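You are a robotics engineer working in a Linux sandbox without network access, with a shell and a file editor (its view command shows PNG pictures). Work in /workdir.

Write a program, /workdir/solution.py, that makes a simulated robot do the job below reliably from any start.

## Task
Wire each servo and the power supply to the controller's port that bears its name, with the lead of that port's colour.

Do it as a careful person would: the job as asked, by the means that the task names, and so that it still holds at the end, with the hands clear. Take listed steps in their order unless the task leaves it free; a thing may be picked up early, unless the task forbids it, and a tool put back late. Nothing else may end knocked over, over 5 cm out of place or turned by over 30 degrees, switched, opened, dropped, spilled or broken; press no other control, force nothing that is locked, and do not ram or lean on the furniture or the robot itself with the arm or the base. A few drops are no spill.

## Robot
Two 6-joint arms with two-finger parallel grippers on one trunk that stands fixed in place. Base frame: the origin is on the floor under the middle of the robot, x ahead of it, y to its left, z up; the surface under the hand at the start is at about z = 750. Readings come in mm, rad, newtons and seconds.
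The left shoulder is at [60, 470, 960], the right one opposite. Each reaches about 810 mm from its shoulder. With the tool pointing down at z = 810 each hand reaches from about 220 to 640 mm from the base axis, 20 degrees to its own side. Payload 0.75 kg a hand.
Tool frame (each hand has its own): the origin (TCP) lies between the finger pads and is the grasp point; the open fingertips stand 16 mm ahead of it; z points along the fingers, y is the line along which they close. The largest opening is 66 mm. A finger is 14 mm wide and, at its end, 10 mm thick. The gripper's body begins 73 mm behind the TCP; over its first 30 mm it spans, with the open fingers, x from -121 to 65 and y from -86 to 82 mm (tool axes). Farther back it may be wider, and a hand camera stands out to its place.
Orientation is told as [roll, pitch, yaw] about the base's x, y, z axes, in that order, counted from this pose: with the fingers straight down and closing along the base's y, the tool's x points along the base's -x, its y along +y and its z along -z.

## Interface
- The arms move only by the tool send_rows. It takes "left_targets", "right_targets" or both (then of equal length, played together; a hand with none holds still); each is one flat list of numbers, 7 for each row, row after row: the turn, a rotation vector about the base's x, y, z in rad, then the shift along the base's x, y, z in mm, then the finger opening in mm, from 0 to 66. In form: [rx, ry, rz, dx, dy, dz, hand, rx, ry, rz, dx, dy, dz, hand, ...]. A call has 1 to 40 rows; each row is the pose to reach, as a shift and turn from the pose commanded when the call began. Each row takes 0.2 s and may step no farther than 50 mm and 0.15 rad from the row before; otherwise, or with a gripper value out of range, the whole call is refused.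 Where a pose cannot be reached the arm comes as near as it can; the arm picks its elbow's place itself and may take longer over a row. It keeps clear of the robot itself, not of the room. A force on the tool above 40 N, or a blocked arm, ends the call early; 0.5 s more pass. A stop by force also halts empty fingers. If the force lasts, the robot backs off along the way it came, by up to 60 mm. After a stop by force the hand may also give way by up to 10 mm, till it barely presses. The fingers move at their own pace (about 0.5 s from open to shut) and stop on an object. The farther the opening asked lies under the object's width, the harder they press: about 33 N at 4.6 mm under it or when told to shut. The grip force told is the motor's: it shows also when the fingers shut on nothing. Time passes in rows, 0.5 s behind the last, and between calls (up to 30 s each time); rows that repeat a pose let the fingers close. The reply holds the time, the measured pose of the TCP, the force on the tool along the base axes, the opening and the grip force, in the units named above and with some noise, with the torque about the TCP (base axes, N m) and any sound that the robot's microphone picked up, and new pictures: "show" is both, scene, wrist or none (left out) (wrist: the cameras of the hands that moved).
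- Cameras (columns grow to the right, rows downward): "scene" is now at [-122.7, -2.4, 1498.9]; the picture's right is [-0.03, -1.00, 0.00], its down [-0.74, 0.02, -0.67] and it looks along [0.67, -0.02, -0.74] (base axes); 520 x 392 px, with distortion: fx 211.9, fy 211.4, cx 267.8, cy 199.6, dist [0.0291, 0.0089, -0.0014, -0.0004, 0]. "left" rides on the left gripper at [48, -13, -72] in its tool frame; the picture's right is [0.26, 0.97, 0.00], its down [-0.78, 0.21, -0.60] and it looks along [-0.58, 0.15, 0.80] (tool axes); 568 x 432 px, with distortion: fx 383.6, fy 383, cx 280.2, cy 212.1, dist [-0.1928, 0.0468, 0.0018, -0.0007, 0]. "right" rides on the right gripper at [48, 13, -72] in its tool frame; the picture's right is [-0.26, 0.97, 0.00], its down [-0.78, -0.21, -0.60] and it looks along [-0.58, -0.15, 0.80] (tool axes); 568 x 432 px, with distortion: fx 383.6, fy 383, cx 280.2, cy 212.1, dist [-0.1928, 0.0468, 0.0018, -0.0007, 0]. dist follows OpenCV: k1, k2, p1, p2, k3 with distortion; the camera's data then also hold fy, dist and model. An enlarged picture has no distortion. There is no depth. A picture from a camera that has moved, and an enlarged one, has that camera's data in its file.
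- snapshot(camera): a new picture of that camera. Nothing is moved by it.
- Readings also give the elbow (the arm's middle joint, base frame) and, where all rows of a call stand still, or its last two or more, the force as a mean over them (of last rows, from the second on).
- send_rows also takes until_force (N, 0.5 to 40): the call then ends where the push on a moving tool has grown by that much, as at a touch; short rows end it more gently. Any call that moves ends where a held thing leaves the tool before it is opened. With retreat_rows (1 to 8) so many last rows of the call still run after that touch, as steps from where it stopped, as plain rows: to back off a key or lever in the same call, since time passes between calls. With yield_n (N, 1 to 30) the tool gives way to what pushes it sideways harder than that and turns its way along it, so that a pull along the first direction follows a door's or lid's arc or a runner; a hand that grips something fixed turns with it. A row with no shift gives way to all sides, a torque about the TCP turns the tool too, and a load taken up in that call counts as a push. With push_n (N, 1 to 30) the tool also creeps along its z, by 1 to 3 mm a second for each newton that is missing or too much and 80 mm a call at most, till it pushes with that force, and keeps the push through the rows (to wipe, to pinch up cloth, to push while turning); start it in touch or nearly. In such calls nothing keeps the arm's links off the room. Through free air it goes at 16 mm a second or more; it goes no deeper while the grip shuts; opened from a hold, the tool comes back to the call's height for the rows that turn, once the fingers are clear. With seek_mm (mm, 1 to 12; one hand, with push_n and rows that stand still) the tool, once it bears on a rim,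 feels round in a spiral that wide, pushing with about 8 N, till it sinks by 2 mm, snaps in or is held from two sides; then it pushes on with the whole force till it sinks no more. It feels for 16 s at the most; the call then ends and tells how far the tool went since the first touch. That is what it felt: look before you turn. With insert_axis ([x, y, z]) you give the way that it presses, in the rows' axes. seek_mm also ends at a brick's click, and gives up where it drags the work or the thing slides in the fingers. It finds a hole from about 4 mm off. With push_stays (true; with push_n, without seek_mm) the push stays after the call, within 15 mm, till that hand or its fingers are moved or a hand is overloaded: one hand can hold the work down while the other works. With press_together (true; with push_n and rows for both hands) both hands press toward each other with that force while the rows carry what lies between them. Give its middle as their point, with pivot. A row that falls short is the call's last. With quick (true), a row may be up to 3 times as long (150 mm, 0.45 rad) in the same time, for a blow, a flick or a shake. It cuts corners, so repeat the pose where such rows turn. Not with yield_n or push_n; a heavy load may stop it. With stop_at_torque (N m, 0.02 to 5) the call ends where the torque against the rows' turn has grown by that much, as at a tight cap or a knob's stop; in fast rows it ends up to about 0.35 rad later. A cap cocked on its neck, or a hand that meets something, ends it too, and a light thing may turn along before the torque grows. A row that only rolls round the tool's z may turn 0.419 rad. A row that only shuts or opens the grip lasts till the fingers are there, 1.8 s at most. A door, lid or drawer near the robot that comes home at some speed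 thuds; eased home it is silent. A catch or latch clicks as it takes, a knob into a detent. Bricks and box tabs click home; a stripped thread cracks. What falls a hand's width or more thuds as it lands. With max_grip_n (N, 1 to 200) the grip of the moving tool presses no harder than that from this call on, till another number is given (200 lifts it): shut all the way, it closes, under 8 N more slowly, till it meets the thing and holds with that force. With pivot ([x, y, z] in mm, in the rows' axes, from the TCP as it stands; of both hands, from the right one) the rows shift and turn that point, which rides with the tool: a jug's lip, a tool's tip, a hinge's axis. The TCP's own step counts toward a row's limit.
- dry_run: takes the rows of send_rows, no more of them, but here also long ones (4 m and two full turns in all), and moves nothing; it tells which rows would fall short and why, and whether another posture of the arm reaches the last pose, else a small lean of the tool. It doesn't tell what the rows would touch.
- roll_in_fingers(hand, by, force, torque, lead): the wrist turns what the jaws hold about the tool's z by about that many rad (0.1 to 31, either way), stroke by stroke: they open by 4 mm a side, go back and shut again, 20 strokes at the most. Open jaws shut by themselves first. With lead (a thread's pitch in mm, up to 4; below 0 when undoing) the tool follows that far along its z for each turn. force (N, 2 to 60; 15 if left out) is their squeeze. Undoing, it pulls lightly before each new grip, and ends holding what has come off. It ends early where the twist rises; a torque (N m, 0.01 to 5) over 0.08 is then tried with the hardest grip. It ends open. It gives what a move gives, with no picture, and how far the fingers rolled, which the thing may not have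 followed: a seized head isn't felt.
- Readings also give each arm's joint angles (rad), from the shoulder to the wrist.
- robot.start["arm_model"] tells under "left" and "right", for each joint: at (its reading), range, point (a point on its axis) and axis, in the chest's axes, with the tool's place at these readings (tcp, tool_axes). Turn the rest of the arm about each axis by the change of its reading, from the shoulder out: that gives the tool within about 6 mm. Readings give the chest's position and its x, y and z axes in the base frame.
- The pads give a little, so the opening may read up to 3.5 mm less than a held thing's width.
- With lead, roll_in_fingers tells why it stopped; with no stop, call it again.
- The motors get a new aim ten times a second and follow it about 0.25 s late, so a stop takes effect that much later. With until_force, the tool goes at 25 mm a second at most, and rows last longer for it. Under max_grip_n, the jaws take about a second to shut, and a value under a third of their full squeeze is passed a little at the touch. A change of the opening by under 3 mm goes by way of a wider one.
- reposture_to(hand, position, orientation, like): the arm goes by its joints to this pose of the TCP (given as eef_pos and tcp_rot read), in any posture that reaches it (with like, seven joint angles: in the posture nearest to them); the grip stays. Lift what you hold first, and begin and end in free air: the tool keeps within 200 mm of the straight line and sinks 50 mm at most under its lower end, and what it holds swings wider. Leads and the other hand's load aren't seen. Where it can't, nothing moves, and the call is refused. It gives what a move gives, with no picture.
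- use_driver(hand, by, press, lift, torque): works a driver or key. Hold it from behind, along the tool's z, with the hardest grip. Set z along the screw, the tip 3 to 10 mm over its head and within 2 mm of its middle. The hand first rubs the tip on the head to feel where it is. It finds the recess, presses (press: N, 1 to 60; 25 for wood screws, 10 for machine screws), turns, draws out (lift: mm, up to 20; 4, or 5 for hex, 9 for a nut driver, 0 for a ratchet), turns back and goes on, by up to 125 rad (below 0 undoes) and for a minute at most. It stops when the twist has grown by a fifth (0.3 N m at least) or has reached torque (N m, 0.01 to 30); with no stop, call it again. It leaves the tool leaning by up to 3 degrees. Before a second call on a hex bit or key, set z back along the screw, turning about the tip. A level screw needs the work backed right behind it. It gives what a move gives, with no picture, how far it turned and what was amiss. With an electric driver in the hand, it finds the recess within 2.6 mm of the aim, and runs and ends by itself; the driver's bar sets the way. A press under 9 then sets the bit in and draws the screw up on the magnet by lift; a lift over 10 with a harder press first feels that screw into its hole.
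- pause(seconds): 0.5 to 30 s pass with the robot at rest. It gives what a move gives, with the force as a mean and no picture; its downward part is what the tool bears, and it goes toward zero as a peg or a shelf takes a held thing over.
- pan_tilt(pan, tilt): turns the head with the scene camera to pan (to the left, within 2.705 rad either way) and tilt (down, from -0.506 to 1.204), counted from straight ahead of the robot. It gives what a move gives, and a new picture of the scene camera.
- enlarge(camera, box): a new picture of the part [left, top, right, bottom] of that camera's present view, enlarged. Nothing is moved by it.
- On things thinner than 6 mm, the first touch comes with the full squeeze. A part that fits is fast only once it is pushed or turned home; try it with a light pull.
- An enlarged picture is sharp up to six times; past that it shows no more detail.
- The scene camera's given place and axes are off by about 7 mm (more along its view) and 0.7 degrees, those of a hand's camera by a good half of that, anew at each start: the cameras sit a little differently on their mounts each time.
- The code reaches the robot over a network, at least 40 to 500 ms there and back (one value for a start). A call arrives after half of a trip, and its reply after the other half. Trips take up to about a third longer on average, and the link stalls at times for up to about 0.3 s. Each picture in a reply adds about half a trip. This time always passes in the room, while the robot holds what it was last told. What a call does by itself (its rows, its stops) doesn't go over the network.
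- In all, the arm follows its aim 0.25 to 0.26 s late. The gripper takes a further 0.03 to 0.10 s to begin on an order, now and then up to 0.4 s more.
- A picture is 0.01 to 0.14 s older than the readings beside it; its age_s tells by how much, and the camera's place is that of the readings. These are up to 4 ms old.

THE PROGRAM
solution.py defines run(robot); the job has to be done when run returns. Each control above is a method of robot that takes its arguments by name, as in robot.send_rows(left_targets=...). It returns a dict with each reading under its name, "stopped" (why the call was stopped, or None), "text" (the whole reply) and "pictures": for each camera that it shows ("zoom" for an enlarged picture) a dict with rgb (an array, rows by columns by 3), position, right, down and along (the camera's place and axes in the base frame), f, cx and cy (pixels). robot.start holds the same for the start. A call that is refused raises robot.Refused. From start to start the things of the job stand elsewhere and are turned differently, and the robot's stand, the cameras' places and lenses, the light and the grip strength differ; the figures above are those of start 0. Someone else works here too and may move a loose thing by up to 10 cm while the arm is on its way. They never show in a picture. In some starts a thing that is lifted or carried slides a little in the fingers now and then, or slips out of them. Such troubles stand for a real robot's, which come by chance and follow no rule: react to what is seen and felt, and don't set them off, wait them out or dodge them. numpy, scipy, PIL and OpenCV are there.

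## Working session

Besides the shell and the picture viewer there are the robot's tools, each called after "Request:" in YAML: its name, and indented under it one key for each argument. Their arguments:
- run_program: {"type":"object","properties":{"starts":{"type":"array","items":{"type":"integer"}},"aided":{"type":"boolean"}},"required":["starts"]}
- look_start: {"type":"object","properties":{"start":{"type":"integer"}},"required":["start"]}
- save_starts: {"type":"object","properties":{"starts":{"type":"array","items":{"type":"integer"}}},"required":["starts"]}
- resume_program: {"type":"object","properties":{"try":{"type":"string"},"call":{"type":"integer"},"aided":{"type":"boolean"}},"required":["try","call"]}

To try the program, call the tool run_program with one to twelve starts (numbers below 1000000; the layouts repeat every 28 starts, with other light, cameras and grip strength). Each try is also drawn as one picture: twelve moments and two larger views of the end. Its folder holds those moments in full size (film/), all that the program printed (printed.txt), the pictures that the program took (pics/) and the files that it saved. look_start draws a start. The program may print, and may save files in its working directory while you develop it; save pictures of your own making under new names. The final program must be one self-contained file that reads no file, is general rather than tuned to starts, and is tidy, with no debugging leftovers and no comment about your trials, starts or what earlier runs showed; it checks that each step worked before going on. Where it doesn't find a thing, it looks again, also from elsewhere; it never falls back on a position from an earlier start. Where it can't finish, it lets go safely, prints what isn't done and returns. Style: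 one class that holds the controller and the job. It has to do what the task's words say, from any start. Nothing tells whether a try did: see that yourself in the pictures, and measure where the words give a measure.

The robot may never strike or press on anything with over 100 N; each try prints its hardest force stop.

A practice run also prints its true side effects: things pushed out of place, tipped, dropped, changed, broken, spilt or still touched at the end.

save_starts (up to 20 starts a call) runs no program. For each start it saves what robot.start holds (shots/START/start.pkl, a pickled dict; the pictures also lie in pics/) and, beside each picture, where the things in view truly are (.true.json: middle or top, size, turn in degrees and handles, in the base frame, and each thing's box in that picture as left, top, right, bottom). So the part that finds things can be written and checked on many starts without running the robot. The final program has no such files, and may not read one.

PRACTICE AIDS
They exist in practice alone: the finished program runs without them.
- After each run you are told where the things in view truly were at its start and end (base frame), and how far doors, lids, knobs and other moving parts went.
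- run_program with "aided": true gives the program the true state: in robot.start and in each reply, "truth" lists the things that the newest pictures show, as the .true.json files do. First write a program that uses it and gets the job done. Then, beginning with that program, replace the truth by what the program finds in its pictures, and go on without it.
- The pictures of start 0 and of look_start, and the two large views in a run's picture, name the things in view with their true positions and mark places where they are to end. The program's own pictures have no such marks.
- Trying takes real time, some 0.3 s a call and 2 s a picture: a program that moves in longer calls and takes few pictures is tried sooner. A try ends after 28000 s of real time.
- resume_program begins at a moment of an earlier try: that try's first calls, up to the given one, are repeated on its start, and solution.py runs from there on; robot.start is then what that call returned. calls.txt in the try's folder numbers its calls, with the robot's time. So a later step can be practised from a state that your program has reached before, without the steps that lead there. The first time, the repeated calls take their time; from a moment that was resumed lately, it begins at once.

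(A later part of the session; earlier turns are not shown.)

View /workdir/view/a.png

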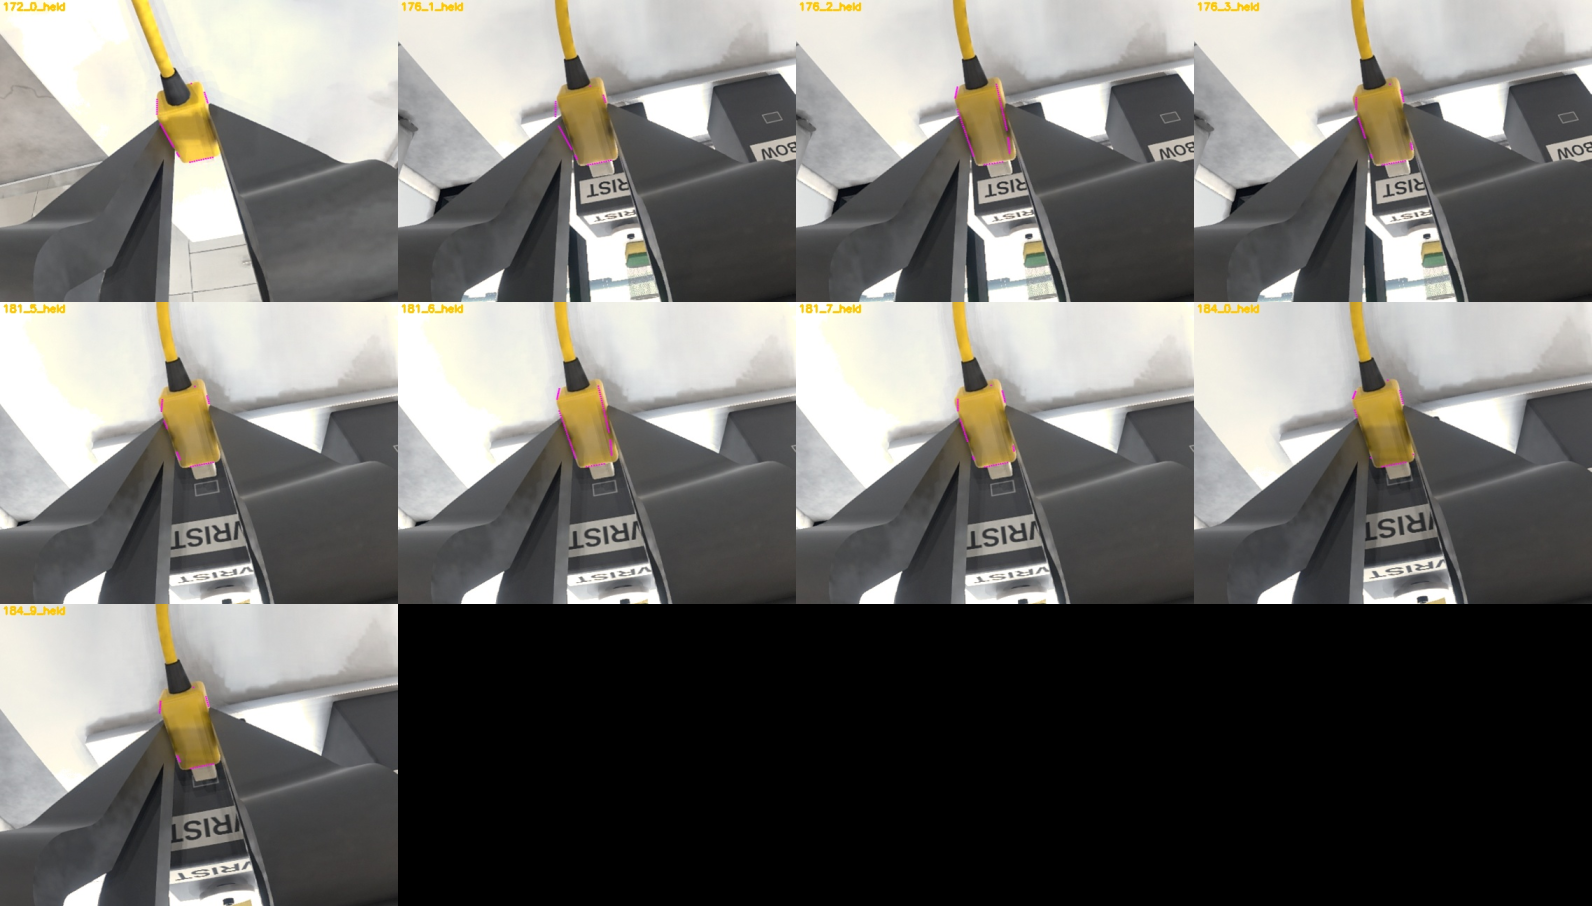

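View /workdir/view/b.png

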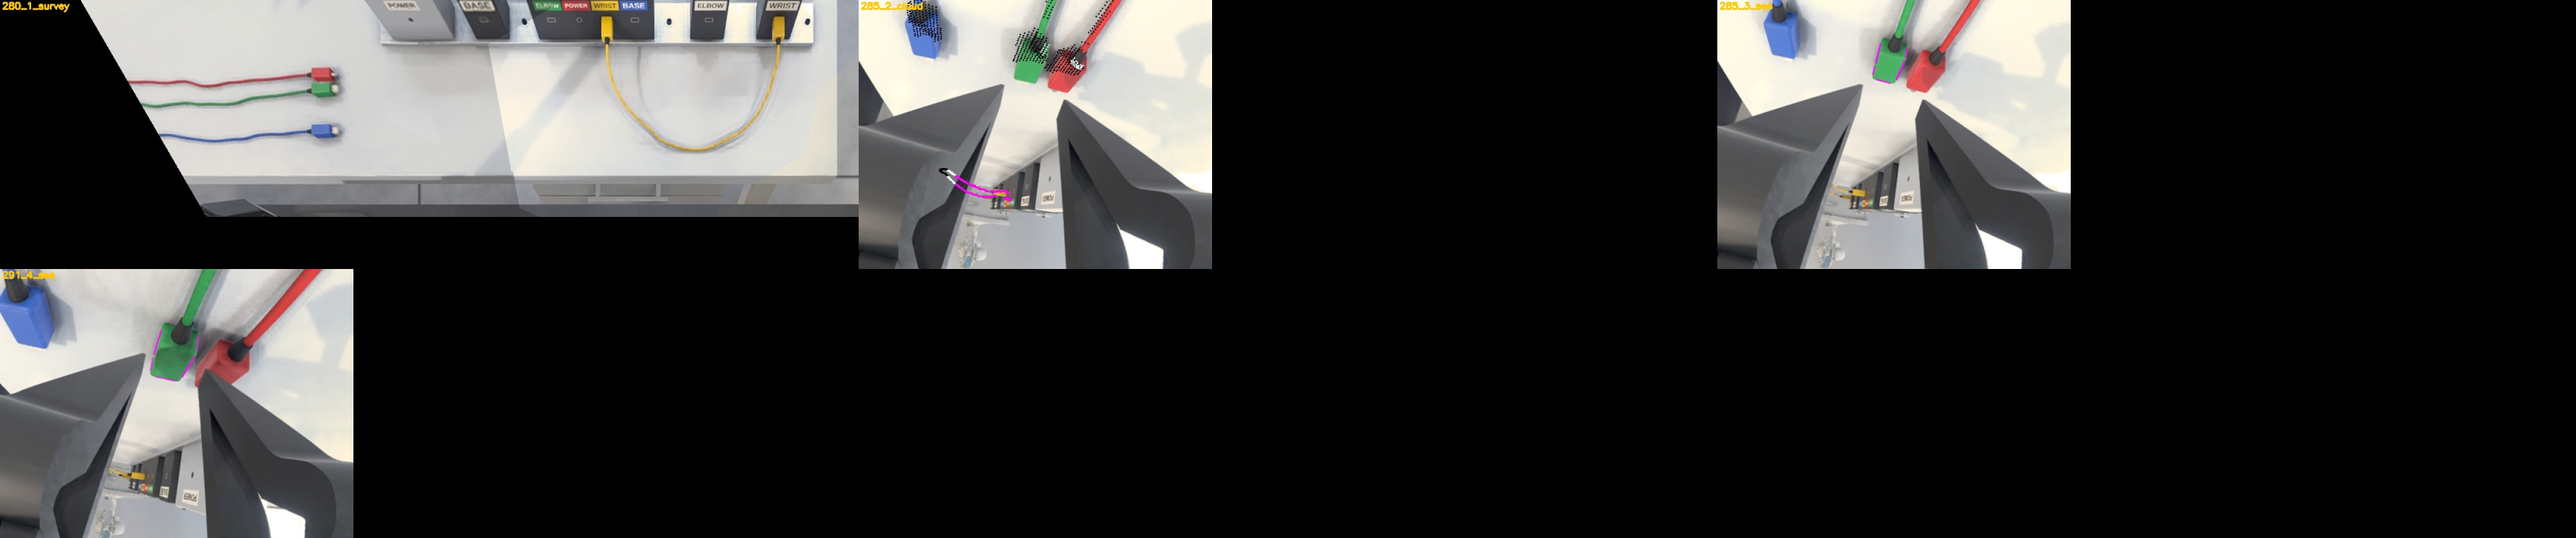

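```bash
cd /workdir; cat tools/replay.py; cat tools/t27.py; cat tools/sum.py; ls -la runs/028_start7304 runs/028_start7293; df -h /workdir | tail -1; du -sh runs
```

```text
"""Helpers that rebuild a Wiring object at a survey of a recorded run."""
from common import *
import devlog
devlog.S['quiet']=True
LOG=[]
def _log(*a): LOG.append(' '.join(str(round(float(x),2) if isinstance(x,(float,np.floating)) else x) for x in a))
devlog.log=_log; devlog.show=lambda *a,**k:None; devlog.show_cloud=lambda *a,**k:None
from p4_job import *
class Tape:
    Refused=Exception
    def __init__(s,C): s.C=C; s.start=C[0][2]; s.i=0
    def nxt(s,kind):
        s.i+=1
        while s.C[s.i][0]!=kind: s.i+=1
        return s.C[s.i][2]
    def pan_tilt(s,**k): return s.nxt('pan_tilt')
    def enlarge(s,**k):
        if s.C[s.i+1:s.i+2] and s.C[s.i+1][0]=='enlarge': return s.nxt('enlarge')
        return s.C[s.i][2]
    def dry_run(s,**k): return dict(text='')
def load(run):
    C=calls(run); t=Tape(C); w=Wiring(t); w.find_rail()
    S=[i for i in range(t.i+1,len(C)) if C[i][0]=='enlarge' and C[i-1][0]!='enlarge']
    return C,t,w,S
def survey_at(C,t,w,i):
    t.i=i-1; w.reply=[c[2] for c in C[:i] if 'left_eef_pos' in c[2]][-1]; LOG.clear(); w.survey()
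"""Offline: whole plans incl. parking and routes for each rail position with ideal leads."""
from replay import *
import sys
def mk(y,c,port,pale=False): return Record(y=y,colour=c,port=port,round=c=='red',pale=pale,taken=False,short=None)
def curve(a,b,L=425):
    ends=[carry(p,(-25,0,0))[:2] for p in (a,b)]; t=np.linspace(0,1,220)[:,None]
    for reach in range(5,340,3):
        c=ends[0],ends[0]-reach*a[:2,0],ends[1]-reach*b[:2,0],ends[1]
        P=sum(w*t**k*(1-t)**(3-k)*c[k] for k,w in enumerate((1,3,3,1)))
        if np.linalg.norm(np.diff(P,axis=0),axis=1).sum()>L-8: break
    z=np.full(len(P),2.25)
    for e,p in zip(ends,(a,b)):
        if p[2,3]>20:
            s=np.minimum(1,np.linalg.norm(P-e,axis=1)/165); z=np.maximum(z,46*(1-s*s*(3-2*s)))
    P=np.c_[P,z]; return np.vstack([P+(1,1,0),P-(1,1,0)])
st=pickle.load(open('/workdir/shots/0/start.pkl','rb'))
class R:
    start=st; Refused=Exception
    def dry_run(s,**k): return dict(text='')
def flat(x,y,h): return pose(turn(np.radians(h)*Z),(x,y,6.5))
def worst(w,hand,start,tool,height):
    out={}
    w.tool=lambda h: start; w.follow=lambda h,p: out.update(s=max(w.strain(h,t) for t in p)); w.go=lambda *a: None
    w.carry_over(hand,tool,height); return out['s']
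RAILS=[(423,-40),(423,10),(423,60),(423,110),(473,-40),(473,10),(473,60),(473,110),(523,-90),(523,-40),(523,10),(523,60),(523,110)]
first=sys.argv[1]
for fx,fy in RAILS[int(sys.argv[2])::int(sys.argv[3])]:
    w=Wiring(R()); w.rail=pose(None,(fx,fy,750)); t0=time.time()
    w.sockets=[mk(63,'green',1),mk(21,'red',1),mk(-21,'yellow',1),mk(-63,'blue',1),mk(275.6,'red',0,True),mk(165.6,'blue',0),mk(-175.2,'green',0),mk(-279.6,'yellow',0)]
    E={c:[flat(x,y,-90),flat(x,y+470,90)] for c,x,y in (('yellow',-130,-130),('green',-90,-270),('blue',-170,-280),('red',-45,-150))}
    out=[]
    for n in range(18):
        w.leads={c:curve(*E[c]) for c in E}; w.loose=[Record(colour=c,pose=p,seen=True) for c in E for p in E[c] if p[2,3]<20]
        if n==0:
            w.crossings={('yellow','green')} if first=='g' else set(); w.make_plan(); w.crossings=set()
        s=w.next_step()
        if not s: break
        w.tried.append(s); c=s.plug.colour; k=0 if E[c][0] is s.plug.pose else 1
        tag=f"{c[0]}{k}{s.hand[0].upper()}{s.grip.par[0]},{s.grip.par[1]},{s.grip.par[2]}:{s.cost:.1f}"
        if s.action==w.drag_cable: out.append(tag+'DRAG'); break
        held=w.arms[s.hand].held=Record(colour=c,pose=inverse(s.grip.settled),socket=s.plug.socket,berth=s.plug.berth,origin=s.plug.pose)
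        start=drawn_back(tool_for(s.place,s.grip),30)
        if s.action==w.connect:
            e=worst(w,s.hand,start,shifted(socket_pose(s.plug.socket)@s.grip.settled,-52*X),78)
            s.plug.socket.taken=True; s.plug.socket.short=0; E[c][k]=socket_pose(s.plug.socket)
            if k==0: E[c][1]=flat(E[c][1][0,3],s.plug.socket.y+400,90)
        else:
            r=w.resting_place(s.hand,start@held.pose)
            e=worst(w,s.hand,start,tool_for(r.place,r.grip),78 if held.berth is None else 24)
            hd=np.degrees(heading(r.place)); E[c][k]=flat(*r.place[:2,3],hd+0.3*(np.degrees(heading(s.plug.pose))-hd))
            if k==0: E[c][1]=flat(E[c][1][0,3],r.place[1,3]+450,90)
            elif held.berth is not None: E[c][0]=flat(r.place[0,3],r.place[1,3]-470,-90); held.berth[1,3]=r.place[1,3]
            tag+=f">({r.place[0,3]:.0f},{r.place[1,3]:.0f},{hd:.0f}°)"
        w.arms[s.hand].held=None
        out.append(tag+(f'!{e:.1f}' if e>.9 else ''))
    print(fx,fy,*out,'%.0fs'%(time.time()-t0),flush=True)
"""sum.py run...: one line per step."""
import sys,glob,re
for run in sys.argv[1:]:
  for d in sorted(glob.glob(f'/workdir/runs/{run}*/')):
    try: L=open(d+'out.txt').read().splitlines()
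    except OSError: continue
    print('==',d.split('/')[-2],' '.join(open(d+'printed.txt').read().strip().split('\n')[-2:])[-300:])
    cur=''
    for l in L:
        n=l[:l.find(']')+1]
        if 'STEP' in l:
            if cur: print(cur)
            m=re.match(r'(\[\d+\]) STEP (\w+) (\w+) (\w+) \[(.*?)\] -> (\S+) (\(.*?\)) (\S+) *(\[.*\])?',l)
            p=[round(float(x)) for x in m[5].split()]
            cur=f"{m[1]} {m[2][:4]} {m[3][0].upper()} {m[4][0]}{p[0]},{p[1]}>{float(m[6]):.0f} {m[7].replace(' ','').replace(',False','').replace('True','hi')} {float(m[8]):.1f}{m[9] or ''}"
        elif '] DO ' in l:
            m=re.match(r'(\[\d+\]) DO (\w+) (\w+) (\w+) \[(.*?)\] -> (\S+) (\(.*?\)) (\S+) *(\[.*\])?',l)
            new=f"{m[2][:4]} {m[3][0].upper()}"; par=m[7].replace(' ','').replace(',False','').replace('True','hi')
            if new not in cur or par not in cur: cur+=f" => {new} {par} {float(m[8]):.1f}{m[9] or ''}"
        elif 'lay down' in l: cur+=' lay'+re.sub(r' +',' ',l[l.index('at [')+3:l.index(' tool')])
        elif 'plug hidden' in l: cur+=' HIDDEN '+l.split()[3]
        elif 'TROUBLE' in l: cur+=f" {n}!!{l.split('TROUBLE')[1]}"
        elif 'closed' in l and not 14<float(l.split()[2])<15.8: cur+=' w='+l.split()[2]
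        elif 'pinched' in l: cur+=' w='+l.split()[2]
        elif 'NOTE' in l:
            if 'first touch' in l: cur+=' snap' if 'snap' in l else f' {n}NOSNAP'
            t=re.sub(r'the \w+ tool went since the first touch: \[.*?\]|heard: snap|stopped in row 2 \(\w+ hand\): it sank and bears again, or is held from two sides;|\[[^\]]*\]$|\|','',l.split('NOTE:')[1]).strip()
            if t: cur+=f' {n}<{t[:70]}>'
        elif ' learn ' in l and l.endswith('False'): cur+=f' {n}nolearn'
        elif 'fingers' in l and float(l.split()[-1])<.75: cur+=f' {n}fingers{l.split()[-1]}'
    print(cur)
runs/028_start7293:
total 114972
drwxr-xr-x   5 agent agent      4096 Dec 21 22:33 .
drwxr-xr-x 120 agent agent      4096 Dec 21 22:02 ..
-rw-r--r--   1 agent agent 116285727 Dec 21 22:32 calls.pkl
-rw-r--r--   1 agent agent     13842 Jan  1  1970 calls.txt
drwxr-xr-x   2 agent agent      4096 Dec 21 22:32 dbg
drwxr-xr-x   2 agent agent      4096 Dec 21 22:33 film
-rw-r--r--   1 agent agent   1244511 Jan  1  1970 film.png
-rw-r--r--   1 agent agent     43730 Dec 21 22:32 out.txt
drwxr-xr-x   2 agent agent     16384 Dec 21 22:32 pics
-rw-r--r--   1 agent agent       153 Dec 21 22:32 printed.txt
-rw-r--r--   1 agent agent     87467 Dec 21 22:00 solution.py

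runs/028_start7304:
total 116352
drwxr-xr-x   5 agent agent      4096 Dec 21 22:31 .
drwxr-xr-x 120 agent agent      4096 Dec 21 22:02 ..
-rw-r--r--   1 agent agent 117711893 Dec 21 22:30 calls.pkl
-rw-r--r--   1 agent agent     13293 Jan  1  1970 calls.txt
drwxr-xr-x   2 agent agent      4096 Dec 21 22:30 dbg
drwxr-xr-x   2 agent agent      4096 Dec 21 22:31 film
-rw-r--r--   1 agent agent   1232325 Jan  1  1970 film.png
-rw-r--r--   1 agent agent     45352 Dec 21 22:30 out.txt
drwxr-xr-x   2 agent agent     12288 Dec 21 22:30 pics
-rw-r--r--   1 agent agent       156 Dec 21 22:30 printed.txt
-rw-r--r--   1 agent agent     87467 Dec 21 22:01 solution.py
/dev/vda        252G   12G   70G  14% /
9.6G	runs
```

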